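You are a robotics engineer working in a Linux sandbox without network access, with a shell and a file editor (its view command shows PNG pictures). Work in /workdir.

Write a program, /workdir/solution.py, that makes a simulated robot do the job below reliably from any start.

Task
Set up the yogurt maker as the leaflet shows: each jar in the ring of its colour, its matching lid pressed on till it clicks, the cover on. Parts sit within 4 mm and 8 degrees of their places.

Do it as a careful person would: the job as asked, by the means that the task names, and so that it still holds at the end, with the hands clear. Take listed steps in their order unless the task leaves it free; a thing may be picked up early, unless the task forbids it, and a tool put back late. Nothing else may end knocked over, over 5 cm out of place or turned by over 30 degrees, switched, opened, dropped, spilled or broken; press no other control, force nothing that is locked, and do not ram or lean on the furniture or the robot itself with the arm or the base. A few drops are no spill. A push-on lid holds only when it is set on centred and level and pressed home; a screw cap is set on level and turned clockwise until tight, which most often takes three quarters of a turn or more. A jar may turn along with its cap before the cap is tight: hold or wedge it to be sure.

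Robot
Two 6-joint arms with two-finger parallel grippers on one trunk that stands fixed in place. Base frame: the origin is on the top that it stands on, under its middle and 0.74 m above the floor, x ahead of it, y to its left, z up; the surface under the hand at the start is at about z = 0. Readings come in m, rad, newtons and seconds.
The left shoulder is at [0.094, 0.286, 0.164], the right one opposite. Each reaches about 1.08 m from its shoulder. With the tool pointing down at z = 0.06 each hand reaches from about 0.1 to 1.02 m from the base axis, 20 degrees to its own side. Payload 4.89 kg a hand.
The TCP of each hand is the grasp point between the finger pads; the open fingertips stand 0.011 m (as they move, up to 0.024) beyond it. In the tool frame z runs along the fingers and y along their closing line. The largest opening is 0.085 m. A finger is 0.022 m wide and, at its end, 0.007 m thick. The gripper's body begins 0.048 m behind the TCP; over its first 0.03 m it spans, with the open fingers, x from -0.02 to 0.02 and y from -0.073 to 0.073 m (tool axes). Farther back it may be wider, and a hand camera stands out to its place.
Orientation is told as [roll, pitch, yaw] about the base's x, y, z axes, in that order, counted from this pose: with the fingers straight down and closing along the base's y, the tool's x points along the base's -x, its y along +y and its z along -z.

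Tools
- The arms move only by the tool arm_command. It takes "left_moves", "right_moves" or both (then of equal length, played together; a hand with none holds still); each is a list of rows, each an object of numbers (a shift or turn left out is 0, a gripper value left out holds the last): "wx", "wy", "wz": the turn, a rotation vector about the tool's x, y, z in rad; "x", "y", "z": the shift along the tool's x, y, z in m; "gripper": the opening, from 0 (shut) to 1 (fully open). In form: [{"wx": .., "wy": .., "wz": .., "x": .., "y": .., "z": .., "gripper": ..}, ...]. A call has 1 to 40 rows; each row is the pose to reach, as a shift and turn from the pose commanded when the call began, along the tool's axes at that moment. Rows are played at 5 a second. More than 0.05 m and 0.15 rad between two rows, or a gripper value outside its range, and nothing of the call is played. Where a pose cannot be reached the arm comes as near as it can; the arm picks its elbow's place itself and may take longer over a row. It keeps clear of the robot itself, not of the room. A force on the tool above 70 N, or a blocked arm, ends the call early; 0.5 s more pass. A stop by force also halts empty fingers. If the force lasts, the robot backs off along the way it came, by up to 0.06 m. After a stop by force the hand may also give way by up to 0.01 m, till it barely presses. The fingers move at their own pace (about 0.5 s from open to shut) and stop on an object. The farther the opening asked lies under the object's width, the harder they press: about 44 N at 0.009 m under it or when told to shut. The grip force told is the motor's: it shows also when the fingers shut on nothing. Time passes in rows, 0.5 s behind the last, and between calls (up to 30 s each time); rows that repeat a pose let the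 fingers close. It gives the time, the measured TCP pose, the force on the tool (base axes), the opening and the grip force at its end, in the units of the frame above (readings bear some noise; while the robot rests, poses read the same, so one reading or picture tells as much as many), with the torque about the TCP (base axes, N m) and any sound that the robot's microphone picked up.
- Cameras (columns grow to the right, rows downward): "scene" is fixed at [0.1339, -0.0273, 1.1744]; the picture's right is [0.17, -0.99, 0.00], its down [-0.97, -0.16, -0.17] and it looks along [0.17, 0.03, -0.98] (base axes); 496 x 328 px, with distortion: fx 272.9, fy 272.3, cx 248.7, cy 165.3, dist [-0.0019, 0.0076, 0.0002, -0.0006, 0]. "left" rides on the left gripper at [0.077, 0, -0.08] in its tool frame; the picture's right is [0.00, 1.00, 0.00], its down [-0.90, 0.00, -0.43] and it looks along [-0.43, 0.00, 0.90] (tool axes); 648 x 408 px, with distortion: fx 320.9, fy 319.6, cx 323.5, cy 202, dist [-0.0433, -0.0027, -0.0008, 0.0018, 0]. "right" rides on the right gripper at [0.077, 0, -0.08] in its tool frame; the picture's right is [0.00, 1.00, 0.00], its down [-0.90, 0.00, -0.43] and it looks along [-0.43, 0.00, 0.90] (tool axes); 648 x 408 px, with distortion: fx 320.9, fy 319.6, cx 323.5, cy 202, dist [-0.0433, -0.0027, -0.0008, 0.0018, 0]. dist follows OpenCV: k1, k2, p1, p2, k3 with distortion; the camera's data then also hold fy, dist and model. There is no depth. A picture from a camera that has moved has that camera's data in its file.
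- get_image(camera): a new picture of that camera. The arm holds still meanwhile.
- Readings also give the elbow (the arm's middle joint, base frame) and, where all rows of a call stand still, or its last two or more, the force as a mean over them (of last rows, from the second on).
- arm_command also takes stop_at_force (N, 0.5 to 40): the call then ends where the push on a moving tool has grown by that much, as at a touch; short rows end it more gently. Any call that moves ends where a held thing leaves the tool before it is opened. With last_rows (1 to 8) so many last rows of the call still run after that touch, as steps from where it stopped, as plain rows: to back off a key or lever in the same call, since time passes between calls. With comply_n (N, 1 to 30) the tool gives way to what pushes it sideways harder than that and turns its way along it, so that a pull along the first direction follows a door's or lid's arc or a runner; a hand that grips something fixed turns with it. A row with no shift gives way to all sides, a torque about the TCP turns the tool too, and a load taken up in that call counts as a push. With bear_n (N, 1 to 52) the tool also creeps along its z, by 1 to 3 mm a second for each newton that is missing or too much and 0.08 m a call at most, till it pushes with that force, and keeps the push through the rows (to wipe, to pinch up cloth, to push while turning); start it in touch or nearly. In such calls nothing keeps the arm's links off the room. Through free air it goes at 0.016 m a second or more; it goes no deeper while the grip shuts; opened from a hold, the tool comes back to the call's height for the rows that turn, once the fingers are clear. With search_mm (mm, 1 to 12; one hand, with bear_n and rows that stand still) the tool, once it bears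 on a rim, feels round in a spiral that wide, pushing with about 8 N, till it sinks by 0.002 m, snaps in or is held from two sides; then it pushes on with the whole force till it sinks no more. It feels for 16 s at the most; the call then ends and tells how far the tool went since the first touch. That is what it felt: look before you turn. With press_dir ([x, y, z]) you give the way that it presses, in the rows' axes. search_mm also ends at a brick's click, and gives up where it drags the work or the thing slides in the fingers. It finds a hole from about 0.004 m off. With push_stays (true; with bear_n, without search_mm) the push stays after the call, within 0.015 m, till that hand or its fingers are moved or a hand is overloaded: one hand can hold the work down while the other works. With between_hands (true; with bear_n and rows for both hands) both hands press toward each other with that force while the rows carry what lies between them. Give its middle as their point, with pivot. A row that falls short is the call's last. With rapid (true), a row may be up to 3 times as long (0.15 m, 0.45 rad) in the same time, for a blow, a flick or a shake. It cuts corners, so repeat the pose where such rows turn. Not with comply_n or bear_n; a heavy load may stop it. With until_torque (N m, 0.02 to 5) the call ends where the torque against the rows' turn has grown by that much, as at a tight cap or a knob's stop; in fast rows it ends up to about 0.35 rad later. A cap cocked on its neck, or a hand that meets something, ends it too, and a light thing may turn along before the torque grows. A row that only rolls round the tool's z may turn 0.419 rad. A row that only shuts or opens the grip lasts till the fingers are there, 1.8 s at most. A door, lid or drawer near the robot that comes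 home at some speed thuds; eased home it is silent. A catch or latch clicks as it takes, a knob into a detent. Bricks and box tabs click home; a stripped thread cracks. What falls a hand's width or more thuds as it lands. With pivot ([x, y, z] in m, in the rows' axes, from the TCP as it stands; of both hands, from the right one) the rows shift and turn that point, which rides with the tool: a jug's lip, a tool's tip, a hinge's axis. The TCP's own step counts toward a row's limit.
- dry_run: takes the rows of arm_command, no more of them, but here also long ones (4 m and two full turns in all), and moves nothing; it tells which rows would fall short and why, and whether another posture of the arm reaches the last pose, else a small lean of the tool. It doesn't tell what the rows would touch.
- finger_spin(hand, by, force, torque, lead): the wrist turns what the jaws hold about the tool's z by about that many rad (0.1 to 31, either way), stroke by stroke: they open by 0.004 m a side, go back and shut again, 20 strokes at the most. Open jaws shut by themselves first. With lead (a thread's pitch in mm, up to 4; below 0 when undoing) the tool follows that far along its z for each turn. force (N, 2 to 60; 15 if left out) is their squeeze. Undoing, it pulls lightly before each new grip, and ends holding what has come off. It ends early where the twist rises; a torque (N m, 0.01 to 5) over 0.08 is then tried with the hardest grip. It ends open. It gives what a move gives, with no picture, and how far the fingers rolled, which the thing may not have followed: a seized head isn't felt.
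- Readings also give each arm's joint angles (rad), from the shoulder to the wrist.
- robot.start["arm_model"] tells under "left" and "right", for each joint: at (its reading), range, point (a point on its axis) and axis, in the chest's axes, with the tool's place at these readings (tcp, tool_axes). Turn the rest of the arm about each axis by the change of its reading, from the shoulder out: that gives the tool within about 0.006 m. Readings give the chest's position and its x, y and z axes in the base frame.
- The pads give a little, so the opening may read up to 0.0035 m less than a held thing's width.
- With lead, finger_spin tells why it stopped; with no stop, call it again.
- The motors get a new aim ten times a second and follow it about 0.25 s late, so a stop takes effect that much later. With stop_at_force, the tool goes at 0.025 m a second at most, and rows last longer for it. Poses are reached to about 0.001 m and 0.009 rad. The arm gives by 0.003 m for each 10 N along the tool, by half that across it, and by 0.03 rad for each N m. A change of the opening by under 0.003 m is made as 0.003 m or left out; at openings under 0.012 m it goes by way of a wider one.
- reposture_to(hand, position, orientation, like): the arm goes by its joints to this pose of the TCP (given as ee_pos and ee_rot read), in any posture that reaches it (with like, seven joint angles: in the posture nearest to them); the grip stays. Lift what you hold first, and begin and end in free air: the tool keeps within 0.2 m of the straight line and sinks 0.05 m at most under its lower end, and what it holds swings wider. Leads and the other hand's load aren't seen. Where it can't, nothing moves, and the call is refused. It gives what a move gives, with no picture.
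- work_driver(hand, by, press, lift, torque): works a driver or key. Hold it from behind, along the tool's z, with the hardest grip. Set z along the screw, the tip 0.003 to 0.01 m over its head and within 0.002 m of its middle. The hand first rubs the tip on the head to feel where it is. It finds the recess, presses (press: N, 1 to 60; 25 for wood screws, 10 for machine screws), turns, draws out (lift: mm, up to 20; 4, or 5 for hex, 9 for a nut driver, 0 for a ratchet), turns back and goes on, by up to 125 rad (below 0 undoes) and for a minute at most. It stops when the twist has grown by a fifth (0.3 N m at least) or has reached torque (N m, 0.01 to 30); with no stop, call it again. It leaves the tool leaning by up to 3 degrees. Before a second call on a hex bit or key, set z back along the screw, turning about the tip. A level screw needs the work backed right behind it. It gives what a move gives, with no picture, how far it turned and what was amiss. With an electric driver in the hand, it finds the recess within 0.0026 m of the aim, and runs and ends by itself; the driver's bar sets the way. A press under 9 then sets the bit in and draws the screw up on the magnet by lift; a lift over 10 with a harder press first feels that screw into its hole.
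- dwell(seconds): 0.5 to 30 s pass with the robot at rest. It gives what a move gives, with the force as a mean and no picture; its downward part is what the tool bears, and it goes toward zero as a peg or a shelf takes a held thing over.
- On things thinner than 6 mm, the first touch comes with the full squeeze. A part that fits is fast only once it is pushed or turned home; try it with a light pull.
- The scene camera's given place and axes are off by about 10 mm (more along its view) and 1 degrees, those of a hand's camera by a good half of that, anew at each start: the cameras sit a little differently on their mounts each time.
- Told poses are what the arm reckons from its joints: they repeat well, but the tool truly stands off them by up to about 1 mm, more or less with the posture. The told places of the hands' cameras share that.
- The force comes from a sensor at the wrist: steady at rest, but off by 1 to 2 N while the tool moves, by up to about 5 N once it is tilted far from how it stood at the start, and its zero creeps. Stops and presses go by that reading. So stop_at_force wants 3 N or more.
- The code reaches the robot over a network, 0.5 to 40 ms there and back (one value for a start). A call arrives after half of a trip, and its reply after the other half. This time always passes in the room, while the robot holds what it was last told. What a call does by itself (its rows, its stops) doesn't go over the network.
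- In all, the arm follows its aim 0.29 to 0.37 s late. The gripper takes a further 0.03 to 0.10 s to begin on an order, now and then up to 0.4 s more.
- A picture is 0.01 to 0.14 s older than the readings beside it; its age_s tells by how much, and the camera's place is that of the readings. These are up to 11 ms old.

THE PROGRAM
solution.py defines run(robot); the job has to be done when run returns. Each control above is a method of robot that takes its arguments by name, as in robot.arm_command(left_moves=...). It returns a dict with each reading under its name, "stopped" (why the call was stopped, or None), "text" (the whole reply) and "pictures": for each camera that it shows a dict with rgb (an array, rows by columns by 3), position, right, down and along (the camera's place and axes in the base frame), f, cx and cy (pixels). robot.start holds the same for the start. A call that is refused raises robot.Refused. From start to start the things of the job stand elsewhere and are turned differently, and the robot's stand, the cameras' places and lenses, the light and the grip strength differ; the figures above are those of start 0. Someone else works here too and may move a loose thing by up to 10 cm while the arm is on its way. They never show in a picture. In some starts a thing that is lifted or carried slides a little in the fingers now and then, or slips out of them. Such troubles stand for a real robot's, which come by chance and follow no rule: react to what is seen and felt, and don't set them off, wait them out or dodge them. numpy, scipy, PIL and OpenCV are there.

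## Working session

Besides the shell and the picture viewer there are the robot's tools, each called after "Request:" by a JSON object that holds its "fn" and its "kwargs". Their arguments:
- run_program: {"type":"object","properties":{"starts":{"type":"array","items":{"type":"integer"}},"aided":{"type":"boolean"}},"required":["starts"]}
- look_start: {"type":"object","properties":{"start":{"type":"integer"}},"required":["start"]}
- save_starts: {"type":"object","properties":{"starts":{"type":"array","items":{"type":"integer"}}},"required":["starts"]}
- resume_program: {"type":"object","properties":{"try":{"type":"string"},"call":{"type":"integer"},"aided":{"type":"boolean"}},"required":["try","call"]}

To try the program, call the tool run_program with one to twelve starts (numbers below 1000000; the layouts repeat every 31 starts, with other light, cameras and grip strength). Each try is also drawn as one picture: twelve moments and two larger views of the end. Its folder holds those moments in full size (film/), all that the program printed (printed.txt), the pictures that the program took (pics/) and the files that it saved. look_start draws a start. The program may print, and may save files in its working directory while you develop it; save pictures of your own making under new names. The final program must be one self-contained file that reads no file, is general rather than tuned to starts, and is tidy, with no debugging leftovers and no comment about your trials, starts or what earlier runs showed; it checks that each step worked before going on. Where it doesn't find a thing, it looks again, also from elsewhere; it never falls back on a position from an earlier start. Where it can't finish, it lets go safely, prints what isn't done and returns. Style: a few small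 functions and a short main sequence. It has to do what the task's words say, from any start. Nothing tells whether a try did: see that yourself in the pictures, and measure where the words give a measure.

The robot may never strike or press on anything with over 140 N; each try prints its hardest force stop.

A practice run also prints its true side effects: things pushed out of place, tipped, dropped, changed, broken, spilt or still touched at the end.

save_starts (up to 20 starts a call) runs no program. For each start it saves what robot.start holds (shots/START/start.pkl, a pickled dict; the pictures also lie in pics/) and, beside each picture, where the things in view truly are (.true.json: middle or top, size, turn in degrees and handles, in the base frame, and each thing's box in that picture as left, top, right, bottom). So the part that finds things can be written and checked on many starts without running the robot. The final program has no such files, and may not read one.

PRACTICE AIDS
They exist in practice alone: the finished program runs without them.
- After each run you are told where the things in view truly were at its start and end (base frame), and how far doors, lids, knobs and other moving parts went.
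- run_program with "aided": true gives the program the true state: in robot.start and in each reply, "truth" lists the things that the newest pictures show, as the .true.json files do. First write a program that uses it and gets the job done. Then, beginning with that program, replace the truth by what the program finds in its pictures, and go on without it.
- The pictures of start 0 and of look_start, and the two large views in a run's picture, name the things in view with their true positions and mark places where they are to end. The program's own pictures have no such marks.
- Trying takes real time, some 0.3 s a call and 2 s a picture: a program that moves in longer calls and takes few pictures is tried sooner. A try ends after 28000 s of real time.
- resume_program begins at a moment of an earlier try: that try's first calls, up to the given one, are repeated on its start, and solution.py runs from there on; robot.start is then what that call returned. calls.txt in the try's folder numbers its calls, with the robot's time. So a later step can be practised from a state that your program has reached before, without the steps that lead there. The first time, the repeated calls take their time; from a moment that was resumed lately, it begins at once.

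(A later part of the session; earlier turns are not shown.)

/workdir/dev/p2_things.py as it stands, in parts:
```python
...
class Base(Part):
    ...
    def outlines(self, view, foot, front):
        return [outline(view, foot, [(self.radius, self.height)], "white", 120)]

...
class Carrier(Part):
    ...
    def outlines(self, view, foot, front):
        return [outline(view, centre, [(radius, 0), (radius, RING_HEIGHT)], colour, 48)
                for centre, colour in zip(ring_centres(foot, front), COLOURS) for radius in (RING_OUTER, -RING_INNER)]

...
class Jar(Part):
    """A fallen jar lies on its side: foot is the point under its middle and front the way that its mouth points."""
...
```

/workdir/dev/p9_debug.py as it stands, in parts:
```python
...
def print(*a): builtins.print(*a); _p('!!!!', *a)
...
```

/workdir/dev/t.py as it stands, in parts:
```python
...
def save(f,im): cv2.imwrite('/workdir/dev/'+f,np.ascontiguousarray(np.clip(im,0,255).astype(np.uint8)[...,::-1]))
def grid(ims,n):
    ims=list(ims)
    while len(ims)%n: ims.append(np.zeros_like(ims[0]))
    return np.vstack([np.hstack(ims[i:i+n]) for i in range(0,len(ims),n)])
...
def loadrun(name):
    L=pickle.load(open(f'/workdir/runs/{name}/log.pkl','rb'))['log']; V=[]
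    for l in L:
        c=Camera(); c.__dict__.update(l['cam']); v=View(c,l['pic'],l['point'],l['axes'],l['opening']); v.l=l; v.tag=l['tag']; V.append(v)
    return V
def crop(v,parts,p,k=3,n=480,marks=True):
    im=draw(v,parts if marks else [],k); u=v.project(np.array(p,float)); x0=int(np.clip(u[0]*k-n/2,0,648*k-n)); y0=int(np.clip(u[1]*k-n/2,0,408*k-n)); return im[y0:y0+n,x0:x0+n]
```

```bash
cd /workdir/dev; cat p4_job.py
```

```text
# ---------------------------------------------------------------- the table, and where things are on it

SURVEY = [(0.37, 0.40, 0.44, 0, 0.42), (0.30, 0.10, 0.46, 0, 0.44), (0.28, -0.24, 0.34, 0, 0.44)]  # for the left arm
SECOND_SURVEY = [(0.17, 0.12, 0.30, -0.8, 0.5), (0.45, -0.05, 0.36, 0, 0.3), (0.33, 0.58, 0.34, 0.6, 0.5)]
CAMERA_POLE = (0, 0, 0, 0.05, 0.13)


class Bench:
    """The two arms, of which one works at a time, and what they know of the parts."""

    def __init__(self, robot):
        self.arms = [Arm(robot, "right"), Arm(robot, "left")]
        self.base, self.carrier, self.cover = Base(), Carrier(), Cover()
        self.jars, self.lids = [Jar(colour) for colour in COLOURS], [Lid(colour) for colour in COLOURS]
        self.parts = [self.carrier, *self.jars, *self.lids, self.cover]
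        self.back = 0.0

    def use(self, arm):
        for other in self.arms:
            if other is not arm:
                other.park()
        arm.wake()
        self.arm = arm
        return arm

    def posts(self, *but):
        things = [part for part in [self.base, *self.parts] if part.foot is not None and part not in but]
        feet = [(*arm.foot[:2], 0, 0.09, 0.22) for arm in self.arms]
        return np.array([post for thing in things for post in thing.posts()] + feet + [CAMERA_POLE])

    def strain(self, arm, pose, opening, posts, back=0.0, ample=0.012):
        """The cost of a pose: it grows as room and reach get scarce, and is infinite where they are lacking."""
        ease = min(arm.ease(pose), arm.ease(raised(pose, max(pose[2], CLEAR_Z + 0.06))))
        room = clearance(pose, opening, posts, max(back, self.back)) if ease > 0 else 0
        if room < 0.001:
            return np.inf
        return 40 * max(0, ample - room) + 20 * max(0, 0.035 - ease) + 0.02 * abs(arm.to_polar(pose)[3])

    def views_from(self, arm, poses):
        self.use(arm)
        return [arm.look() for pose in poses if arm.ease(pose) > 0 and arm.travel(pose)]

    def tour(self, arm, poses):
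        return self.views_from(arm, [np.multiply(pose, [1, arm.side, 1, arm.side, 1]) for pose in poses])

    def views_round_base(self, arm, turn=0.0):
        """Pictures of the base from four sides, each a little off its middle."""
        poses, posts = [], self.posts()
        pan = arm.to_polar(pose_at(self.base.foot, 0))[0]
        for k, yaw in enumerate(pan + turn + np.array([-2.3, -0.77, 0.77, 2.3])):
            aside = 0.05 * (-1) ** k * heading(yaw + np.pi / 2) + 0.18 * UP
            choices = [pose_at(self.base.foot - off * heading(yaw) + aside, yaw) for off in (0.11, 0.08, 0.05)]
            poses += [pose for pose in choices if self.strain(arm, pose, FULL_OPENING, posts) < 0.5][:1]
        return self.views_from(arm, poses)

    def view_over(self, point, height=0.36):
        """A picture straight down on the point, the camera at this height."""
        poses = [pose_at(point * [1, 1, 0] + height * UP - tool_axes(yaw, LOOKING_DOWN) @ CAMERA_IN_HAND, yaw, LOOKING_DOWN)
                 for yaw in YAWS]
        posts = self.posts()
        choices = [(self.strain(arm, pose, FULL_OPENING, posts) + 0.3 * (arm is not self.arm), arm, pose)
                   for arm in self.arms for pose in poses]
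        for cost, arm, pose in sorted(choices, key=cost_of)[:6]:
            views = self.views_from(arm, [pose]) if cost < np.inf else []
            if views:
                return views
        return []

    def calibrate(self, arm):
        views = self.tour(arm, SURVEY)
        arm.camera.balance(views)
        for turn in (0.0, 0.5, -0.5):
            self.base.find(views)
            if self.base.foot is not None:
                self.back = self.base.foot[0] + BASE_RADIUS + 0.045
                close = self.views_round_base(arm, turn)
                self.base.foot, quality = arm.camera.calibrate(views + close, self.base)
                if quality > 0.6 and len(close) > 2:
                    return views + close
            views = self.tour(arm, SECOND_SURVEY + SURVEY)
        raise Trouble("the base was not found")

    def survey(self):
        views = [view for arm in self.arms for view in self.calibrate(arm)]
        for arm, turn in zip(self.arms[::-1] * 2, (0.75, 0.75, -0.5, -0.5)):
            if self.base.find_label(views):
                break
            views += self.views_round_base(arm, turn)
        if not self.base.find_label(views):
            raise Trouble("the base's label was not found")
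        self.locate(views)
        for arm in self.arms[::-1]:
            if any(part.foot is None for part in self.parts):
                views += self.tour(arm, SECOND_SURVEY)
                self.locate(views)

    def find_base_again(self):
        views = self.calibrate(self.arm)
        if not self.base.find_label(views):
            raise Trouble("the base's label was not found")
        if self.carrier.placed:
            self.carrier.foot, self.carrier.front, _ = self.carrier.spot(views, BASE_FLOOR)
        for part in self.parts:
            if part.placed:
                part.foot = self.seat_of(part)

    def locate(self, views):
        """Notes where the parts that these views show are now; the others keep their places."""
        for part in [self.carrier, *self.lids, self.cover]:
            if not part.placed:
                foot, front, score = part.spot(views)
                if score > 0.72:
                    part.foot, part.front = foot, front
        jars = [jar for jar in self.jars if not jar.placed]
        feet = standing_jars(views, apart(TABLE, self.base.foot) > BASE_RADIUS + 0.02) if jars else []
        if feet:
            shown = [fruit_shown(views, foot) for foot in feet]
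            match = np.array([[fruits[jar.colour] + 0.25 * (jar.foot is not None and apart(jar.foot, foot) < 0.012)
                               for foot, fruits in zip(feet, shown)] for jar in jars])
            for j, f in zip(*linear_sum_assignment(-match)):
                if match[j, f] > max(0.15, 0.6 * max(shown[f].values())):
                    jars[j].foot, jars[j].fallen = feet[f], False

    def locate_dropped(self, part, views):
        """Notes the part's place if the views show it where a fall may leave it: on its side, or in the base."""
        if isinstance(part, Jar):
            foot, front, score = part.spot_lying(views)
            if score > 0.62 and all(apart(foot, post) > post[3] for post in self.posts(part)):
                part.foot, part.front, part.fallen = foot, front, True
        if isinstance(part, Lid):
            foot, _, score = part.spot(views, BASE_FLOOR + Jar.height)
            if score > 0.85 and apart(foot, self.base.foot) < BASE_RADIUS:
                part.foot = foot
        seat = self.seat_of(part)
        for view in views:
            foot, front, quality = part.measure(view, seat, self.base.front)
            if quality > 0.6 and apart(foot, seat) < 0.005 and apart(view.eye, seat) > 0.07:
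                part.foot, part.front, part.fallen = foot, front, False

    def search(self, part):
        """Looks for a part that is not where it was: from above its last place, from the side, then everywhere."""
        places = [] if part.foot is None else [part.foot, part.foot + [0.1, 0, 0]]
        looks = [partial(self.view_over, place) for place in places]
        looks += [partial(self.tour, arm, poses) for poses in (SURVEY, SECOND_SURVEY)
                  for arm in sorted(self.arms, key=lambda arm: arm is not self.arm)]
        part.foot, part.fallen = None, False
        for look in looks:
            if views := look():
                self.locate(views)
                self.locate_dropped(part, views)
            if part.foot is not None:
                return
        raise Trouble("it was not found")

    def seat_of(self, part):
        """Where the part's foot belongs, by the latest sight of the base and the carrier."""
        if part.colour:
            place = ring_centres(self.carrier.foot, self.carrier.front)[COLOURS.index(part.colour)]
        else:
            place = self.base.foot
        return np.r_[place[:2], part.seat_z]

    def sight_base(self, view):
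        """Measures the base, and the carrier in it, anew from where the hand is now."""
        foot, _, quality = self.base.measure(view, self.base.foot, 0.0)
        if quality < 0.3:
            return False
        self.base.foot = foot
        if self.carrier.placed:
            hub, front, quality = self.carrier.measure(view, foot + BASE_FLOOR * UP, self.carrier.front)
            if quality > 0.12 and apart(hub, foot) < 0.003:
                self.carrier.foot, self.carrier.front = hub, front
        return True


# ---------------------------------------------------------------- handling the parts

def grasp_pose(foot, yaw, height, lean):
    """A leaning hand stands a little higher and to the side, so that its fingertips are still at the part's middle."""
    return pose_at(foot + 0.018 * np.sin(lean) * heading(yaw) + (height + 0.011 * abs(np.sin(lean))) * UP, yaw, lean)


def seat_poses(bench, part, yaw, lean):
    """The poses in which a part that is taken with this yaw and lean can be set into its seat."""
    seat = bench.seat_of(part)
    if isinstance(part, Carrier):
        yaws = [yaw + bench.base.front - part.front]
    elif part.colour:
        x, y, _ = seat - bench.base.foot
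        yaws = np.arctan2(y, x) + np.array([0, 0.3, -0.3, np.pi, np.pi + 0.3, np.pi - 0.3])
    else:
        yaws = YAWS
    return [grasp_pose(seat, yaw, part.grip_height, lean) for yaw in yaws]


def seat_posts(bench, part):
    return bench.posts(part, *[jar for jar in bench.jars if jar.colour == part.colour])


def plan_grasp(bench, part):
    """The arm, pose, width and opening with which the part is taken and seated most easily."""
    posts, in_seat = bench.posts(part), seat_posts(bench, part)
    choices = []
    for arm, lean, (yaw, height, width), margin in product(bench.arms, LEANS, part.grips(), (0.016, 0.008)):
        pose = grasp_pose(part.foot, yaw, height, lean)
        cost = bench.strain(arm, pose, width + margin, posts, part.foot[0] + part.radius) + part.grudge(arm, pose)
        cost += 2 * abs(lean) + 0.2 * (lean < 0) + 0.3 * (arm is not bench.arm) + 0.3 * (margin < 0.01) + (width > part.width)
        choices.append((cost, arm, pose, width, width + margin))
    best = (np.inf,)
    for cost, arm, pose, *widths in sorted(choices, key=cost_of):
        if cost >= best[0]:
            break
        if not part.fallen:
            cost += min(bench.strain(arm, seat, part.width + 0.012, in_seat) for seat in seat_poses(bench, part, *pose[3:]))
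        best = min(best, (cost, arm, pose, *widths), key=cost_of)
    if best[0] == np.inf:
        raise Trouble("no hand can get at it")
    return best[1:]


def approach(bench, part):
    """Brings an open hand over the best grasp that its arm can go down to; returns the pose, width and opening."""
    for _ in range(25):
        arm, pose, width, opening = plan_grasp(bench, part)
        hover = raised(pose, part.foot[2] + part.height + 0.05)
        if bench.use(arm).can_reach(raised(pose, CLEAR_Z + 0.035), pose) and arm.travel(hover, opening):
            return pose, width, opening
        part.failed_grasps.append((arm, pose))
    raise Trouble("no arm can reach it")


def take(arm, part, pose, width):
    """Lowers the open hand round the part and grips it."""
    if not arm.move(pose, step=0.005, stop_at_force=8):
        part.failed_grasps.append((arm, pose))
        raise Trouble("the hand was stopped on its way down")
    arm.settle(pose)
    arm.grip(0)
    if not arm.holds(width):
        raise Trouble("the fingers missed it")
    arm.load = pose, width


def check_hold(arm, part):
    if not arm.holds(arm.load[1]):
        part.foot = arm.point * [1, 1, 0]
        raise Trouble("it slipped out of the fingers")


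def carry(arm, part, *goals):
    arrived = arm.move(*goals, step=0.03)
    if not arrived:
        arm.grip(0)
    check_hold(arm, part)
    if not arrived:
        raise Trouble("the arm could not carry it there")


def set_down(arm, part, pose, lift):
    """Carries the held part to this pose on the table, this much above it, and loosens the fingers there."""
    high = max(arm.point[2], pose[2] + lift)
    carry(arm, part, raised(arm.pose, high), raised(pose, high), raised(pose, pose[2] + 0.025))
    arm.feel_down(pose[2] - 0.01, force=4)
    loosen(arm)


def loosen(arm):
    arm.load = None
    arm.grip(arm.opening + 0.012)


def withdraw(arm):
    """Rises over the parts and opens the fingers fully."""
    arm.move(raised(arm.pose, max(arm.point[2] + 0.04, CLEAR_Z + 0.05)))
    arm.grip(FULL_OPENING)


def pick_up(bench, part):
    """Takes the part after a close look; returns its foot in the tool's axes and its front against the hand's yaw."""
    for _ in range(6):
        pose, width, opening = approach(bench, part)
        arm, view, planned = bench.arm, bench.arm.look(), part.foot
        if part.foot[2] < 0.005 and not part.fallen:
            bench.locate([view])
        part.foot, part.front, quality = part.measure(view, part.foot, part.front)
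        if quality < 0.45:
            raise Trouble("it is not where it was")
        part.fallen = part.looks_fallen(view)
        pose[:3] += part.foot - planned
        if isinstance(part, Jar) and part.fallen:
            pose[3] += wrap(4 * (part.front - pose[3])) / 4
        strain = bench.strain(arm, pose, opening, bench.posts(part), part.foot[0] + part.radius)
        if strain == np.inf or not arm.can_reach(pose):
            part.failed_grasps.append((arm, pose))
        elif apart(part.foot, planned) < 0.01:
            arm.move(raised(pose, arm.point[2]))
            take(arm, part, pose, width)
            carry(arm, part, raised(pose, CLEAR_Z + pose[2] - part.foot[2]))
            return (part.foot - pose[:3]) @ tool_axes(*pose[3:]), part.front - pose[3]
    raise Trouble("no grasp suits it where it is")


def measure_held(arm, part, view, offset, turn):
    """The held part's offset and turn as the view shows them, for it may have slid in the fingers."""
    guesses = [arm.point + arm.axes @ (offset + [x, 0, z]) for x, z in ((0, 0), (0, 0.006), (0.006, 0), (-0.006, 0))]
    foot, front, quality = max((part.measure(view, guess, arm.pose[3] + turn, 0.005) for guess in guesses),
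                               key=lambda found: found[2])
    seen = (foot - arm.point) @ arm.axes
    if quality < 0.45 or abs(seen[1]) > 0.004 or not -0.004 < seen[2] - offset[2] < 0.025:
        return offset, turn
    return seen, front - arm.pose[3]


def insert(bench, part, offset, turn):
    """Carries the held part over its seat, aims by a picture of both and lowers it in, feeling for the way."""
    arm, posts = bench.arm, seat_posts(bench, part)
    choices = seat_poses(bench, part, part.front - turn, arm.pose[4])
    pose = min(choices, key=lambda pose: bench.strain(arm, pose, part.width + 0.012, posts))
    high = CLEAR_Z - (arm.axes @ offset)[2]
    arm.heard = ""
    for _ in range(3):
        carry(arm, part, raised(arm.pose, high), raised(pose, high) + np.r_[0.025 * heading(pose[3]), 0, 0] * bool(part.colour))
        view = arm.look()
        if not bench.sight_base(view):
            raise BaseMoved("the base is not where it was")
        if not part.sag:
            offset, turn = measure_held(arm, part, view, offset, turn)
        yaw = bench.base.front - turn if isinstance(part, Carrier) else pose[3]
        pose = pose_at(bench.seat_of(part) - tool_axes(yaw, pose[4]) @ offset, yaw, pose[4])
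        above = raised(pose, pose[2] + part.lead + part.sag + 0.01)
        carry(arm, part, raised(pose, high), above)
        arm.settle(above)
        arm.feel_down(pose[2] - 0.006)
        home = pose[2] + part.sag + 0.0045
        if arm.holds(part.width) and arm.point[2] > pose[2] + 0.004:
            arm.press(10, rows=6)
        if arm.holds(part.width) and arm.point[2] > home:
            arm.press(10, search_mm=4)
        check_hold(arm, part)
        if arm.point[2] < home:
            part.foot, part.front = bench.seat_of(part), yaw + turn
            return
    raise Trouble("it does not go in")


def snap_on(bench, lid):
    """Presses the lid, which sits on its jar, till it clicks: first in the grip, then with the fingertips."""
    arm = bench.arm
    if "snap" not in arm.heard:
        arm.press(28, rows=8)
    loosen(arm)
    withdraw(arm)
    for force in (38, 52):
        if "snap" not in arm.heard:
            above = pose_at(lid.foot + (lid.height + tip_length(0) + 0.008) * UP, arm.pose[3])
            arm.grip(0)
            arm.move(raised(above, arm.point[2]), above)
            arm.feel_down(above[2] - 0.015)
            arm.press(force, rows=12)
            withdraw(arm)


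def check_seated(bench, part):
    view = bench.arm.look()
    bench.sight_base(view)
    seat = bench.seat_of(part)
    foot, front, quality = part.measure(view, seat, bench.base.front, 1e-6 if part.colour else 0.005)
    if quality < 0.3:
        raise Trouble("it is not seen in its seat")
    part.foot, part.front = foot, front
    if apart(foot, seat) > 0.005 or abs(foot[2] - seat[2]) > 0.003:
        raise Trouble("it does not sit right")
    if isinstance(part, Lid) and "snap" not in bench.arm.heard:
        raise Trouble("it has not clicked")
    part.placed = True


def true_carrier(bench):
    """Turns the carrier on its peg till the red ring faces the label."""
    carrier = bench.carrier
    for _ in range(4):
        error = wrap(bench.base.front - carrier.front)
        if abs(error) < 0.035:
            return
        pose, width, _ = approach(bench, carrier)
        arm = bench.arm
        take(arm, carrier, pose, width)
        arm.move(pose + [0, 0, 0, error, 0])
        carrier.front += error
        loosen(arm)
        withdraw(arm)
        bench.sight_base(arm.look())
    raise Trouble("the carrier does not face the label")


def free_places(bench, part):
    """Spots on the table with room round them, the nearest first."""
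    spots, posts = TABLE[130:280:15, 120:630:15].reshape(-1, 3), bench.posts(part)
    room = (apart(spots, posts[:, None]) - posts[:, 3:4]).min(0)
    order = np.argsort(apart(spots, part.foot) - 3 * np.minimum(room, 0.1))
    return [spots[i] for i in order if room[i] > 0.05 and spots[i][0] < bench.back - 0.05][:50]


def set_right(bench, part, offset, turn):
    """Sets the held, fallen part down where there is room and tips it right side up, stroke by stroke."""
    arm, posts = bench.arm, bench.posts(part)
    pose, width = arm.load
    ahead, _, z = -tool_axes(0, pose[4]) @ offset
    steps = [(ahead, z, pose[4]), *sum(part.strokes(turn), ())]

    def cost(poses):
        return sum(bench.strain(arm, step, width + 0.012, posts, ample=0.04) for step in poses) + apart(poses[0], pose)

    poses = min(([pose_at(place + ahead * heading(yaw) + z * UP, yaw, lean) for ahead, z, lean in steps]
                 for place in free_places(bench, part) for yaw in YAWS), key=cost, default=None)
    if poses is None or cost(poses) == np.inf:
        raise Trouble("there is no room to set it right")
    set_down(arm, part, poses[0], CLEAR_Z)
    part.foot = poses[0][:3] * [1, 1, 0]
    for grasp, release in zip(poses[1::2], poses[2::2]):
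        arm.move(raised(grasp, grasp[2] + 0.004))
        take(arm, part, grasp, width)
        set_down(arm, part, release, 0.035)
    withdraw(arm)


def free_hand(arm, part):
    """Sets what the hand still holds down where it was taken, and withdraws the hand."""
    with suppress(Trouble):
        if arm.load is not None and arm.holds(arm.load[1]):
            set_down(arm, part, arm.load[0], CLEAR_Z)
    if arm.opening < FULL_OPENING - 0.003:
        loosen(arm)
        withdraw(arm)


# ---------------------------------------------------------------- the job

def install(bench, part):
    held = pick_up(bench, part)
    if part.fallen:
        set_right(bench, part, *held)
        return
    insert(bench, part, *held)
    if isinstance(part, Lid):
        snap_on(bench, part)
    else:
        loosen(bench.arm)
        withdraw(bench.arm)
    check_seated(bench, part)


def install_all(bench, parts):
    """Installs the parts, those on the working arm's side first; one that makes trouble goes to the back of the line."""
    line = sorted(parts, key=lambda part: 0 if part.foot is None else -bench.arm.side * part.foot[1])
    attempts = dict.fromkeys(parts, 0)
    while line:
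        part = line.pop(0)
        attempts[part] += 1
        if attempts[part] > 9:
            raise Trouble(f"the {part.name} cannot be put in place")
        try:
            if attempts[part] > 1 or part.foot is None:
                bench.search(part)
            install(bench, part)
        except Trouble as trouble:
            print(f"{part.name}: {trouble}")
            free_hand(bench.arm, part)
            if isinstance(trouble, BaseMoved):
                bench.find_base_again()
        if not part.placed:
            line.insert(0 if attempts[part] < 5 else len(line), part)


def run(robot):
    bench = Bench(robot)
    try:
        bench.survey()
        for parts in ([bench.carrier], bench.jars):
            install_all(bench, parts)
            true_carrier(bench)
        install_all(bench, bench.lids)
        install_all(bench, [bench.cover])
        print("The yogurt maker is set up.")
    except (Trouble, robot.Refused) as trouble:
        left = [part.name for part in bench.parts if not part.placed]
        print(f"Stopped: {trouble}. Not in place: {', '.join(left) or 'nothing'}.")
        free_hand(bench.arm, Part())
    bench.arm.park()
```

```bash
cd /workdir; ls runs | tail -5; ls runs/022* ; cat dev/p9_debug.py; cat dev/xd_faults.py; cat dev/chk.py; cat dev/t.py
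```

```text
021_start60
022_start42
022_start52
022_start57
022_start61
runs/022_start42:
calls.txt
film
film.png
log.pkl
log.txt
pics
printed.txt
solution.py

runs/022_start52:
calls.txt
film
film.png
log.pkl
log.txt
pics
printed.txt
solution.py

runs/022_start57:
calls.txt
film
film.png
log.pkl
log.txt
pics
printed.txt
solution.py

runs/022_start61:
calls.txt
film
film.png
log.pkl
log.txt
pics
printed.txt
solution.py


# ======== development only
import pickle, builtins, time as _t, traceback
np.set_printoptions(suppress=True, linewidth=220)
_f = open('log.txt', 'w'); _V = []; _T = {}
def _p(*a): builtins.print(*a, file=_f, flush=True)
def print(*a): builtins.print(*a); _p('!!!!', *a)
_read = Arm.read
def _r(self, reply):
    _read(self, reply)
    ex = {k: (v[:70] if isinstance(v, str) else v) for k, v in reply.items() if k not in self.robot.start and 'joints allow' not in k and k not in ('truth', 'stops so far') and 'mean force' not in k}
    if reply.get('stopped'): ex['stopped'] = reply['stopped'][:60]
    _p(f"{reply['time']:.1f} {self.name[0]} {'<'.join(x.name for x in traceback.extract_stack()[-3:-7:-1] if x.name not in ('w','move','play'))}", np.round(self.pose, 4), 'F', reply[self.name + '_force'], 'op', self.opening, ex or '')
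Arm.read = _r
_look = Arm.look
def _l(self):
    v = _look(self)
    tag = '<'.join(x.name for x in traceback.extract_stack()[-2:-7:-1] if x.name not in ('w', '<listcomp>', '<lambda>'))
    _V.append(dict(tag=tag, arm=self.name, pic=v.picture, point=self.point, axes=self.axes, opening=self.opening, cam=self.camera.__dict__, truth=[]))
    _p('  PIC', len(_V) - 1, tag)
    return v
Arm.look = _l
def _fmt(r):
    if isinstance(r, (tuple, list)): return '(' + ' '.join(_fmt(x) for x in r) + ')'
    if isinstance(r, (np.ndarray, float, np.floating)): return str(np.round(r, 4))
    return getattr(r, 'name', None) or (str(r) if isinstance(r, (bool, int, str, np.bool_, type(None))) else '.')
def _wrap(owner, name, quiet=False):
    f = getattr(owner, name) if not isinstance(owner, dict) else owner[name]
    def w(*a, **k):
        r = f(*a, **k)
        if not (quiet and any(x.name == 'measure_held' for x in traceback.extract_stack()[-4:])):
            _p('  ', name, _fmt([x for x in a if not isinstance(x, (View, Bench, list))]), '->', _fmt(r))
        return r
    owner.__setitem__(name, w) if isinstance(owner, dict) else setattr(owner, name, w)
for n in ('plan_grasp', 'measure_held'): _wrap(globals(), n)
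_wrap(Part, 'measure', True); _wrap(Camera, 'calibrate'); _wrap(Base, 'find_label'); _wrap(Jar, 'spot_lying'); _wrap(Arm, 'can_reach')
_lf = Lid.looks_fallen
def _lf2(self, view):
    radii = np.arange(0.017, 0.0266, 0.0005)[:, None, None]
    points = self.foot + self.height * UP + radii * heading(np.radians(np.arange(0, 360, 5)))
    b = view.read(np.log(cv2.GaussianBlur(view.rgb.sum(2), (0, 0), 0.7) + 10), view.project(points))[0]
    _p('   rimrise', self.name, round(float(np.median((b[5:] - b[:-5]).max(0))), 3))
    return _lf(self, view)
Lid.looks_fallen = _lf2
_loc = Bench.locate
def _lo(self, views):
    _loc(self, views); _p('   located', ' '.join(f"{p.name}={None if p.foot is None else np.round(p.foot[:2] * 1000).astype(int)}" for p in self.parts if not p.placed), 'label', round(np.degrees(self.base.front), 1))
Bench.locate = _lo
_run = run
def run(robot):
    try: _run(robot)
    finally: pickle.dump(dict(log=_V), open('log.pkl', 'wb'))

_carry = carry; _dropped = set(); _rng = np.random.default_rng(); _B = []
def carry(arm, part, *goals):
    caller = traceback.extract_stack()[-2].name
    if caller == 'pick_up' and part.name not in _dropped and not part.fallen and part.foot[2] < 0.005:
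        _dropped.add(part.name)
        if isinstance(part, (Jar, Lid)) or _rng.random() < 0.7:
            h = _rng.uniform(0.04, 0.12); p = raised(arm.pose, arm.point[2] + h)
            tilt = _rng.uniform(0.1, 0.3) if isinstance(part, Jar) else _rng.uniform(0, 0.9) if isinstance(part, Lid) else 0.05
            q = p + [0, 0, 0, 0, tilt]
            arm.move(p, *([q] if arm.ease(q) > 0.02 and clearance(q, 0.085, _B[0].posts(part), _B[0].back) > 0.02 else []))
            arm.grip(FULL_OPENING); arm.move(p); arm.grip(0); _p('#### dropped', part.name, h, tilt)
            check_hold(arm, part)
    _carry(arm, part, *goals)
_ia = install_all
def install_all(bench, parts):
    _B[:] = [bench]
    if _rng.random() < 0.3:
        d = _rng.uniform(0.05, 0.1) * heading(np.float64(_rng.uniform(0, 6.3))); _p('#### base belief shifted', d)
        builtins.print('(fault) base belief shifted before', parts[0].name)
        for p in [bench.base] + [p for p in bench.parts if p.placed]: p.foot = p.foot + d
    _ia(bench, parts)
import sys,re,glob,numpy as np
# summarises runs: notes from log.txt
for d in sorted(glob.glob(f'/workdir/runs/{sys.argv[1]}_*')):
    L=open(d+'/log.txt').read().split('\n')
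    notes=[l[5:] for l in L if l.startswith('!!!!')]
    srch=sum('search_mm' in l or 'since the first touch' in l for l in L); ref=sum('can_reach' in l and 'False' in l for l in L); oor=sum('out of reach' in l for l in L)
    print(d.split('/')[-1],f'refused {ref} oor {oor} setright {sum("withdraw<set_right" in l and "grip" not in l for l in L)} |',' | '.join(notes))
import pickle,glob,time,sys
src=''.join(open('/workdir/dev/'+f).read() for f in ('p0_head.py','p1_view.py','p2_things.py'))
exec(src)
np.set_printoptions(suppress=True,linewidth=200,precision=2)
def save(f,im): cv2.imwrite('/workdir/dev/'+f,np.ascontiguousarray(np.clip(im,0,255).astype(np.uint8)[...,::-1]))
def grid(ims,n):
    ims=list(ims)
    while len(ims)%n: ims.append(np.zeros_like(ims[0]))
    return np.vstack([np.hstack(ims[i:i+n]) for i in range(0,len(ims),n)])
def load(f):
    D=pickle.load(open(f,'rb')); L=D['log'] if isinstance(D,dict) else D
    cams=dict(left=Camera(),right=Camera()); V=[]
    for l in L:
        v=View(cams[l['arm']],l['pic'],l['point'],l['axes'],l['opening']); v.l=l; v.tag=l['tag']; v.arm=l['arm']; v.name=l.get('name'); v.T={t['name']:t for t in l['truth']}; V.append(v)
    for a,c in cams.items():
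        px=[]
        for v in V:
            if v.arm==a and v.tag=='survey':
                col,seen=v.read(v.rgb,v.project(TABLE[110:320:2,100:650:2])); px.append(col[seen])
        c.gain=TABLE_COLOUR/np.median(np.vstack(px),0)
    return V,cams
LOGS=sorted(glob.glob('/workdir/runs/00[78]*/log.pkl'))
def tfoot(t):
    c=np.array(t['centre']); c[2]=t['foot_top_z'][0]
    return c-0.006*heading(np.radians(t['yaw']-90)) if t['name']=='jar carrier' else c
def draw(v,parts,k=2):
    im=cv2.resize(np.clip(v.rgb,0,255).astype(np.uint8),None,fx=k,fy=k,interpolation=cv2.INTER_CUBIC)
    for P in parts:
        for u in (v.project(P[0])+0.5)*k-0.5: cv2.circle(im,tuple(int(round(x)) for x in u),1,(0,0,255),-1)
    return im
def calibrate_all(V,cams,verbose=False):
    B={}
    for a,c in cams.items():
        S=[v for v in V if v.arm==a and v.tag=='survey']; C=[v for v in V if v.arm==a and v.tag=='calib']
        votes=sum(cv2.dilate(np.max([rim_votes(v,'white',BASE_HEIGHT+dz,BASE_RADIUS) for dz in (-0.016,0,0.016)],0),np.ones((7,7))) for v in S)
        p,s=peak(cv2.GaussianBlur(votes,(0,0),2))
        def model(v,x):
            c.mount=x[2:]
            return [outline(v,np.r_[x[:2],0],[(BASE_RADIUS,BASE_HEIGHT)],'white',120)]
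        x,q=fit(S+C,model,np.r_[p[:2],np.zeros(6)],np.r_[0.02,0.02,[0.005]*3,[0.012]*3],(20,14,10,5,2.5,2.5))
        c.mount=x[2:]; B[a]=x[:2]
        for v in S+C: v.cues={}
        if verbose:
            b=tfoot(S[1].T['yogurt maker base']); s2=(votes*(apart(TABLE,p)>0.05)).max()
            print(a,round(float(s),2),round(float(s2),2),round(1000*float(apart(p,b))),(x[:2]-b[:2])*1000,x[2:5]*1000,np.degrees(x[5:]),round(q,2))
    return B
import os
def loadc(f):
    V,cams=load(f); g=f.replace('log.pkl','mount.pkl')
    if not os.path.exists(g):
        calibrate_all(V,cams,True); pickle.dump({a:c.mount for a,c in cams.items()},open(g,'wb'))
    for a,m in pickle.load(open(g,'rb')).items(): cams[a].mount=m
    return V,cams
JN=dict(red='strawberry',purple='blueberry',yellow='lemon',green='kiwi',orange='peach')
def tname(p): return dict(Base='yogurt maker base',Carrier='jar carrier',Cover='dome cover',Lid=p.colour+' jar lid',Jar=JN.get(p.colour,'')+' yogurt jar')[type(p).__name__]
def loadrun(name):
    L=pickle.load(open(f'/workdir/runs/{name}/log.pkl','rb'))['log']; V=[]
    for l in L:
        c=Camera(); c.__dict__.update(l['cam']); v=View(c,l['pic'],l['point'],l['axes'],l['opening']); v.l=l; v.tag=l['tag']; V.append(v)
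    return V
def crop(v,parts,p,k=3,n=480,marks=True):
    im=draw(v,parts if marks else [],k); u=v.project(np.array(p,float)); x0=int(np.clip(u[0]*k-n/2,0,648*k-n)); y0=int(np.clip(u[1]*k-n/2,0,408*k-n)); return im[y0:y0+n,x0:x0+n]
```

```bash
cd /workdir/runs; cat 022_start52/printed.txt; echo; grep -n -B14 -A2 "fingers missed" 022_start52/log.txt | cut -c1-210 | head -120
```

```text
carrier: it slipped out of the fingers
purple jar: it slipped out of the fingers
purple jar: the fingers missed it
purple jar: the fingers missed it
purple jar: the fingers missed it
green jar: it slipped out of the fingers
green jar: the fingers missed it
red jar: it slipped out of the fingers
red jar: no hand can get at it
red jar: no hand can get at it
red jar: no hand can get at it
red jar: no hand can get at it
orange jar: it slipped out of the fingers
yellow jar: it slipped out of the fingers
red lid: it slipped out of the fingers
green lid: it slipped out of the fingers
orange lid: it slipped out of the fingers
purple lid: it slipped out of the fingers
yellow lid: it slipped out of the fingers
The yogurt maker is set up.

168-   measure (purple jar [ 0.3218 -0.1501  0.026 ] 3.2289) -> ([ 0.3256 -0.1488  0.026 ] 3.2318 0.8333)
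169-   measure (purple jar [ 0.3218 -0.1501  0.026 ] 3.2289) -> ([ 0.321  -0.1417  0.026 ] 3.2289 0.5682)
170-   plan_grasp (purple jar) -> (right [ 0.3256 -0.1488  0.071   1.5708  0.    ] 0.052 0.068)
171-   can_reach (right [ 0.3256 -0.1488  0.16    1.5708  0.    ] [ 0.3256 -0.1488  0.071   1.5708  0.    ]) -> True
172-194.5 r travel<approach<pick_up<install [ 0.325  -0.1493  0.1612  1.569   0.003 ] F [-0.2, 0.5, -0.3] op 0.0683 
173-195.6 r travel<approach<pick_up [ 0.3262 -0.1487  0.1423  1.569   0.003 ] F [-0.3, 0.0, 0.2] op 0.0683 
174-  PIC 27 pick_up<install<install_all<install_all<run
175-   measure (purple jar [ 0.3256 -0.1488  0.026 ] 3.2318) -> ([ 0.3253 -0.1544  0.026 ] 3.2318 0.4861)
176-   can_reach (right [ 0.3253 -0.1544  0.071   1.5708  0.    ]) -> True
177-196.8 r pick_up<install<install_all [ 0.3253 -0.1543  0.1417  1.569  -0.005 ] F [-0.2, 0.3, -0.2] op 0.0683 
178-200.6 r take<pick_up<install [ 0.3248 -0.1543  0.0714  1.569  -0.005 ] F [-0.4, -0.2, 0.1] op 0.0683 
179-201.7 r settle<take<pick_up [ 0.3255 -0.1552  0.0704  1.578   0.004 ] F [-0.4, 0.1, -0.4] op 0.0683 
180-202.8 r settle<take<pick_up [ 0.3249 -0.1542  0.0715  1.569   0.003 ] F [-0.1, -0.2, -0.3] op 0.0683 
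181-203.9 r grip<take<pick_up<install [ 0.3256 -0.154   0.0711  1.569   0.    ] F [-0.4, -0.1, -0.7] op 0.0 
182:!!!! purple jar: the fingers missed it
183-205.0 r grip<loosen<free_hand<install_all [ 0.3256 -0.154   0.071   1.569   0.    ] F [-0.5, 0.0, -0.6] op 0.012 
184-206.5 r withdraw<free_hand<install_all [ 0.3254 -0.1541  0.1754  1.569   0.    ] F [-0.4, 0.2, -0.9] op 0.012 
--
205-   measure (purple jar [ 0.3218 -0.1501  0.026 ] 3.2289) -> ([ 0.3258 -0.1482  0.026 ] 3.2305 0.85)
206-   measure (purple jar [ 0.3218 -0.1501  0.026 ] 3.2289) -> ([ 0.3209 -0.1415  0.026 ] 3.2289 0.6136)
207-   plan_grasp (purple jar) -> (right [ 0.3258 -0.1482  0.071   1.5708  0.    ] 0.052 0.068)
208-   can_reach (right [ 0.3258 -0.1482  0.16    1.5708  0.    ] [ 0.3258 -0.1482  0.071   1.5708  0.    ]) -> True
209-227.3 r travel<approach<pick_up<install [ 0.3249 -0.1486  0.1608  1.564   0.002 ] F [-0.3, 0.3, -0.2] op 0.068 
210-228.4 r travel<approach<pick_up [ 0.3265 -0.149   0.1421  1.573  -0.001 ] F [-0.5, 0.1, 0.0] op 0.068 
211-  PIC 33 pick_up<install<install_all<install_all<run
212-   measure (purple jar [ 0.3258 -0.1482  0.026 ] 3.2305) -> ([ 0.325  -0.1545  0.026 ] 3.2305 0.5139)
213-   can_reach (right [ 0.325  -0.1545  0.071   1.5708  0.    ]) -> True
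214-229.5 r pick_up<install<install_all [ 0.3246 -0.1541  0.1418  1.573   0.    ] F [-0.5, 0.1, -0.3] op 0.068 
215-233.4 r take<pick_up<install [ 0.3245 -0.154   0.0707  1.573   0.    ] F [-0.2, 0.0, 0.2] op 0.068 
216-234.5 r settle<take<pick_up [ 0.3251 -0.1551  0.0705  1.573   0.    ] F [-0.2, 0.1, -0.2] op 0.068 
217-235.6 r settle<take<pick_up [ 0.3252 -0.1548  0.0717  1.564   0.004 ] F [-0.6, 0.1, -0.4] op 0.068 
218-236.7 r grip<take<pick_up<install [ 0.3257 -0.1546  0.0716  1.564   0.002 ] F [-0.6, 0.0, -0.5] op 0.0 
219:!!!! purple jar: the fingers missed it
220-238.0 r grip<loosen<free_hand<install_all [ 0.3257 -0.1546  0.0715  1.564   0.002 ] F [-0.4, -0.1, -0.4] op 0.012 
221-239.5 r withdraw<free_hand<install_all [ 0.3255 -0.1548  0.1751  1.564   0.002 ] F [0.0, 0.1, -0.6] op 0.012 
--
242-   measure (purple jar [ 0.3218 -0.1501  0.026 ] 3.2289) -> ([ 0.3255 -0.1478  0.026 ] 3.2213 0.8333)
243-   measure (purple jar [ 0.3218 -0.1501  0.026 ] 3.2289) -> ([ 0.3207 -0.1419  0.026 ] 3.2289 0.6087)
244-   plan_grasp (purple jar) -> (right [ 0.3255 -0.1478  0.071   1.5708  0.    ] 0.052 0.068)
245-   can_reach (right [ 0.3255 -0.1478  0.16    1.5708  0.    ] [ 0.3255 -0.1478  0.071   1.5708  0.    ]) -> True
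246-260.2 r travel<approach<pick_up<install [ 0.3258 -0.1475  0.1594  1.571   0.    ] F [-0.5, 0.0, -0.3] op 0.0683 
247-261.3 r travel<approach<pick_up [ 0.326  -0.1475  0.142   1.571   0.    ] F [-0.6, -0.1, -0.1] op 0.0683 
248-  PIC 39 pick_up<install<install_all<install_all<run
249-   measure (purple jar [ 0.3255 -0.1478  0.026 ] 3.2213) -> ([ 0.3251 -0.1546  0.026 ] 3.2213 0.4722)
250-   can_reach (right [ 0.3251 -0.1546  0.071   1.5708  0.    ]) -> True
251-262.4 r pick_up<install<install_all [ 0.3252 -0.1547  0.142   1.571   0.    ] F [-0.5, 0.2, -0.5] op 0.0683 
252-266.3 r take<pick_up<install [ 0.3252 -0.1549  0.0714  1.571   0.    ] F [-0.5, -0.1, -0.5] op 0.0683 
253-267.4 r settle<take<pick_up [ 0.3247 -0.1541  0.0703  1.571  -0.005 ] F [-0.6, -0.3, -0.6] op 0.0683 
254-268.5 r settle<take<pick_up [ 0.3254 -0.1552  0.0712  1.571   0.    ] F [-0.6, -0.3, -0.4] op 0.0683 
255-270.3 r grip<take<pick_up<install [ 0.3254 -0.1553  0.0712  1.571   0.    ] F [-0.5, -0.3, -0.5] op 0.0 
256:!!!! purple jar: the fingers missed it
257-271.4 r grip<loosen<free_hand<install_all [ 0.3254 -0.1553  0.0711  1.571   0.    ] F [-0.4, -0.3, -0.3] op 0.012 
258-272.9 r withdraw<free_hand<install_all [ 0.3248 -0.1545  0.1753  1.571   0.007 ] F [-0.2, -0.3, -0.8] op 0.012 
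--
300-   measure (green jar [ 0.3832 -0.0471  0.026 ] 3.2289) -> ([ 0.382  -0.0494  0.026 ] 3.2352 0.8167)
301-   measure (green jar [ 0.3832 -0.0471  0.026 ] 3.2289) -> ([ 0.3815 -0.0431  0.026 ] 3.2289 0.2333)
302-   plan_grasp (green jar) -> (right [ 0.382  -0.0494  0.071   0.7854  0.    ] 0.052 0.068)
303-   can_reach (right [ 0.382  -0.0494  0.16    0.7854  0.    ] [ 0.382  -0.0494  0.071   0.7854  0.    ]) -> True
304-314.2 r travel<approach<pick_up<install [ 0.3812 -0.0509  0.161   0.784   0.002 ] F [-0.4, -0.1, -0.3] op 0.0683 
305-315.3 r travel<approach<pick_up [ 0.3824 -0.0487  0.1419  0.784  -0.002 ] F [-0.5, -0.5, -0.2] op 0.0683 
306-  PIC 46 pick_up<install<install_all<install_all<run
307-   measure (green jar [ 0.382  -0.0494  0.026 ] 3.2352) -> ([ 0.3818 -0.0514  0.026 ] 3.2352 0.4861)
308-   can_reach (right [ 0.3818 -0.0514  0.071   0.7854  0.    ]) -> True
309-316.4 r pick_up<install<install_all [ 0.3812 -0.0518  0.1419  0.784  -0.002 ] F [-0.2, -0.2, -0.2] op 0.0683 
310-320.3 r take<pick_up<install [ 0.3825 -0.0515  0.0707  0.784   0.    ] F [-0.5, 0.1, -0.1] op 0.0683 
311-321.4 r settle<take<pick_up [ 0.3825 -0.0515  0.0708  0.784   0.    ] F [-0.5, -0.3, 0.0] op 0.0683 
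312-322.5 r settle<take<pick_up [ 0.3817 -0.0521  0.071   0.792   0.005 ] F [-0.3, -0.3, -0.2] op 0.0683 
313-324.3 r grip<take<pick_up<install [ 0.3816 -0.0514  0.0707  0.792   0.009 ] F [-0.4, -0.4, -0.3] op 0.0 
314:!!!! green jar: the fingers missed it
315-325.4 r grip<loosen<free_hand<install_all [ 0.3816 -0.0514  0.0708  0.792   0.009 ] F [-0.3, -0.1, -0.3] op 0.012 
316-326.9 r withdraw<free_hand<install_all [ 0.3813 -0.0521  0.1758  0.792   0.005 ] F [-0.5, 0.0, -0.5] op 0.012 
```

```bash
cd /workdir/runs; cat 022_start61/printed.txt; echo; grep -n -B14 -A2 "fingers missed" 022_start61/log.txt | cut -c1-210 | head -60
```

```text
carrier: it slipped out of the fingers
purple jar: it slipped out of the fingers
purple jar: it slipped out of the fingers
purple jar: it slipped out of the fingers
green jar: it slipped out of the fingers
green jar: it slipped out of the fingers
green jar: the fingers missed it
yellow jar: it slipped out of the fingers
red jar: it slipped out of the fingers
red jar: it slipped out of the fingers
orange jar: it slipped out of the fingers
(fault) base belief shifted before red lid
green lid: it slipped out of the fingers
green lid: the base is not where it was
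Stopped: the base's label was not found. Not in place: red lid, purple lid, yellow lid, green lid, orange lid, cover.

329-   spot_lying (green jar) -> ([0.258 0.14  0.   ] 4.5379 0.8254)
330-   measure (green jar [0.3936 0.0809 0.026 ] 4.7822) -> ([0.3876 0.0734 0.026 ] 4.8479 0.2167)
331-   plan_grasp (green jar) -> (right [0.258  0.14   0.029  1.3963 0.    ] 0.052 0.068)
332-   can_reach (right [0.258  0.14   0.16   1.3963 0.    ] [0.258  0.14   0.029  1.3963 0.    ]) -> True
333-372.6 r travel<approach<pick_up<install [0.2577 0.1397 0.1601 1.4    0.002 ] F [0.2, -0.6, -0.4] op 0.068 
334-373.9 r travel<approach<pick_up [0.2578 0.1403 0.1162 1.393  0.002 ] F [-0.4, -0.5, -0.1] op 0.068 
335-  PIC 41 pick_up<install<install_all<install_all<run
336-   measure (green jar [0.258 0.14  0.   ] 4.5379) -> ([ 0.2591  0.1393 -0.    ] 4.5785 0.5667)
337-   can_reach (right [0.2591 0.1393 0.029  1.4369 0.    ]) -> True
338-375.1 r pick_up<install<install_all [0.2591 0.1389 0.1162 1.438  0.002 ] F [-0.4, -0.2, 0.1] op 0.068 
339-379.6 r take<pick_up<install [ 0.2599  0.14    0.0286  1.438  -0.007 ] F [-0.5, -0.1, -0.3] op 0.068 
340-380.7 r settle<take<pick_up [0.2589 0.1389 0.0295 1.438  0.005 ] F [-0.3, 0.0, -0.8] op 0.068 
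341-381.8 r settle<take<pick_up [0.258  0.1395 0.0283 1.438  0.002 ] F [-0.1, 0.2, -0.6] op 0.068 
342-383.5 r grip<take<pick_up<install [ 0.258   0.1395  0.0287  1.436  -0.005 ] F [-0.6, -0.2, 0.1] op 0.0553 
343:!!!! green jar: the fingers missed it
344-384.8 r grip<loosen<free_hand<install_all [ 0.258   0.1395  0.0287  1.436  -0.005 ] F [-0.4, -0.2, -0.1] op 0.068 
345-386.7 r withdraw<free_hand<install_all [ 0.2585  0.1401  0.1749  1.436  -0.005 ] F [-0.3, -0.4, -0.6] op 0.068 
```

```bash
cd /workdir/runs; sed -n 150,170p 022_start52/log.txt | cut -c1-210; cd ../dev; cat > t19.py <<'E'
from t import *
V=loadrun('022_start52')
j=Jar('purple')
ims=[]
for i in (25,26,27):
    v=V[i]; f=np.array([0.3256,-0.1488,0.026])
    ims.append(crop(v,j.outlines(v,f,0),f,3,480)); print(v.tag,v.eye)
save('a.png',grid(ims,3))
E
python3 t19.py
```

```text
  PIC 22 views_from<view_over<search<install_all<install_all
   located red jar=[304 118] purple jar=None yellow jar=[224  84] green jar=[148 184] orange jar=[150 102] red lid=[ 170 -122] purple lid=[ 212 -376] yellow lid=[ 268 -516] green lid=[ 120 -246] orange lid=[ 25
   spot_lying (purple jar) -> ([ 0.254 -0.068  0.   ] 4.0143 0.0222)
   measure (purple jar [ 0.3218 -0.1501  0.026 ] 3.2289) -> ([ 0.3218 -0.1501  0.026 ] 3.2289 0.0)
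179.4 r travel<views_from<view_over<search [ 0.4758  0.2551  0.2548 -0.784   0.44  ] F [0.1, 0.2, -0.9] op 0.0851 
  PIC 23 views_from<view_over<search<install_all<install_all
   located red jar=[304 118] purple jar=None yellow jar=[226  86] green jar=[148 184] orange jar=[150 102] red lid=[ 170 -122] purple lid=[ 212 -376] yellow lid=[ 268 -516] green lid=[ 120 -246] orange lid=[ 25
   spot_lying (purple jar) -> ([0.352 0.282 0.   ] 3.1416 0.0279)
   measure (purple jar [ 0.3218 -0.1501  0.026 ] 3.2289) -> ([ 0.3218 -0.1501  0.026 ] 3.2289 0.0)
183.7 r travel<views_from<tour<search [ 0.3708 -0.3999  0.4403  0.005   0.419 ] F [-0.1, 1.7, -1.7] op 0.0851 
  PIC 24 views_from<tour<search<install_all<install_all
185.4 r travel<views_from<tour<search [ 0.3008 -0.1     0.459  -0.004   0.438 ] F [-0.1, 1.1, -1.5] op 0.0851 
  PIC 25 views_from<tour<search<install_all<install_all
187.3 r travel<views_from<tour<search [0.2794 0.2403 0.3404 0.005  0.445 ] F [-0.4, 1.0, -1.2] op 0.0851 
  PIC 26 views_from<tour<search<install_all<install_all
   located red jar=[304 120] purple jar=[354 278] yellow jar=[224  84] green jar=[148 184] orange jar=[150 102] red lid=[ 172 -122] purple lid=[ 210 -376] yellow lid=[ 270 -518] green lid=[ 122 -244] orange lid
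   spot_lying (purple jar) -> ([0.35  0.274 0.   ] 1.2217 0.7154)
   measure (purple jar [ 0.3218 -0.1501  0.026 ] 3.2289) -> ([ 0.329  -0.1562  0.026 ] 3.3054 0.4833)
   measure (purple jar [ 0.3218 -0.1501  0.026 ] 3.2289) -> ([ 0.3256 -0.1488  0.026 ] 3.2318 0.8333)
   measure (purple jar [ 0.3218 -0.1501  0.026 ] 3.2289) -> ([ 0.321  -0.1417  0.026 ] 3.2289 0.5682)
   plan_grasp (purple jar) -> (right [ 0.3256 -0.1488  0.071   1.5708  0.    ] 0.052 0.068)
views_from<tour<search<install_all<install_all [ 0.27 -0.1   0.57]
views_from<tour<search<install_all<install_all [0.25 0.24 0.45]
pick_up<install<install_all<install_all<run [ 0.33 -0.23  0.22]
```

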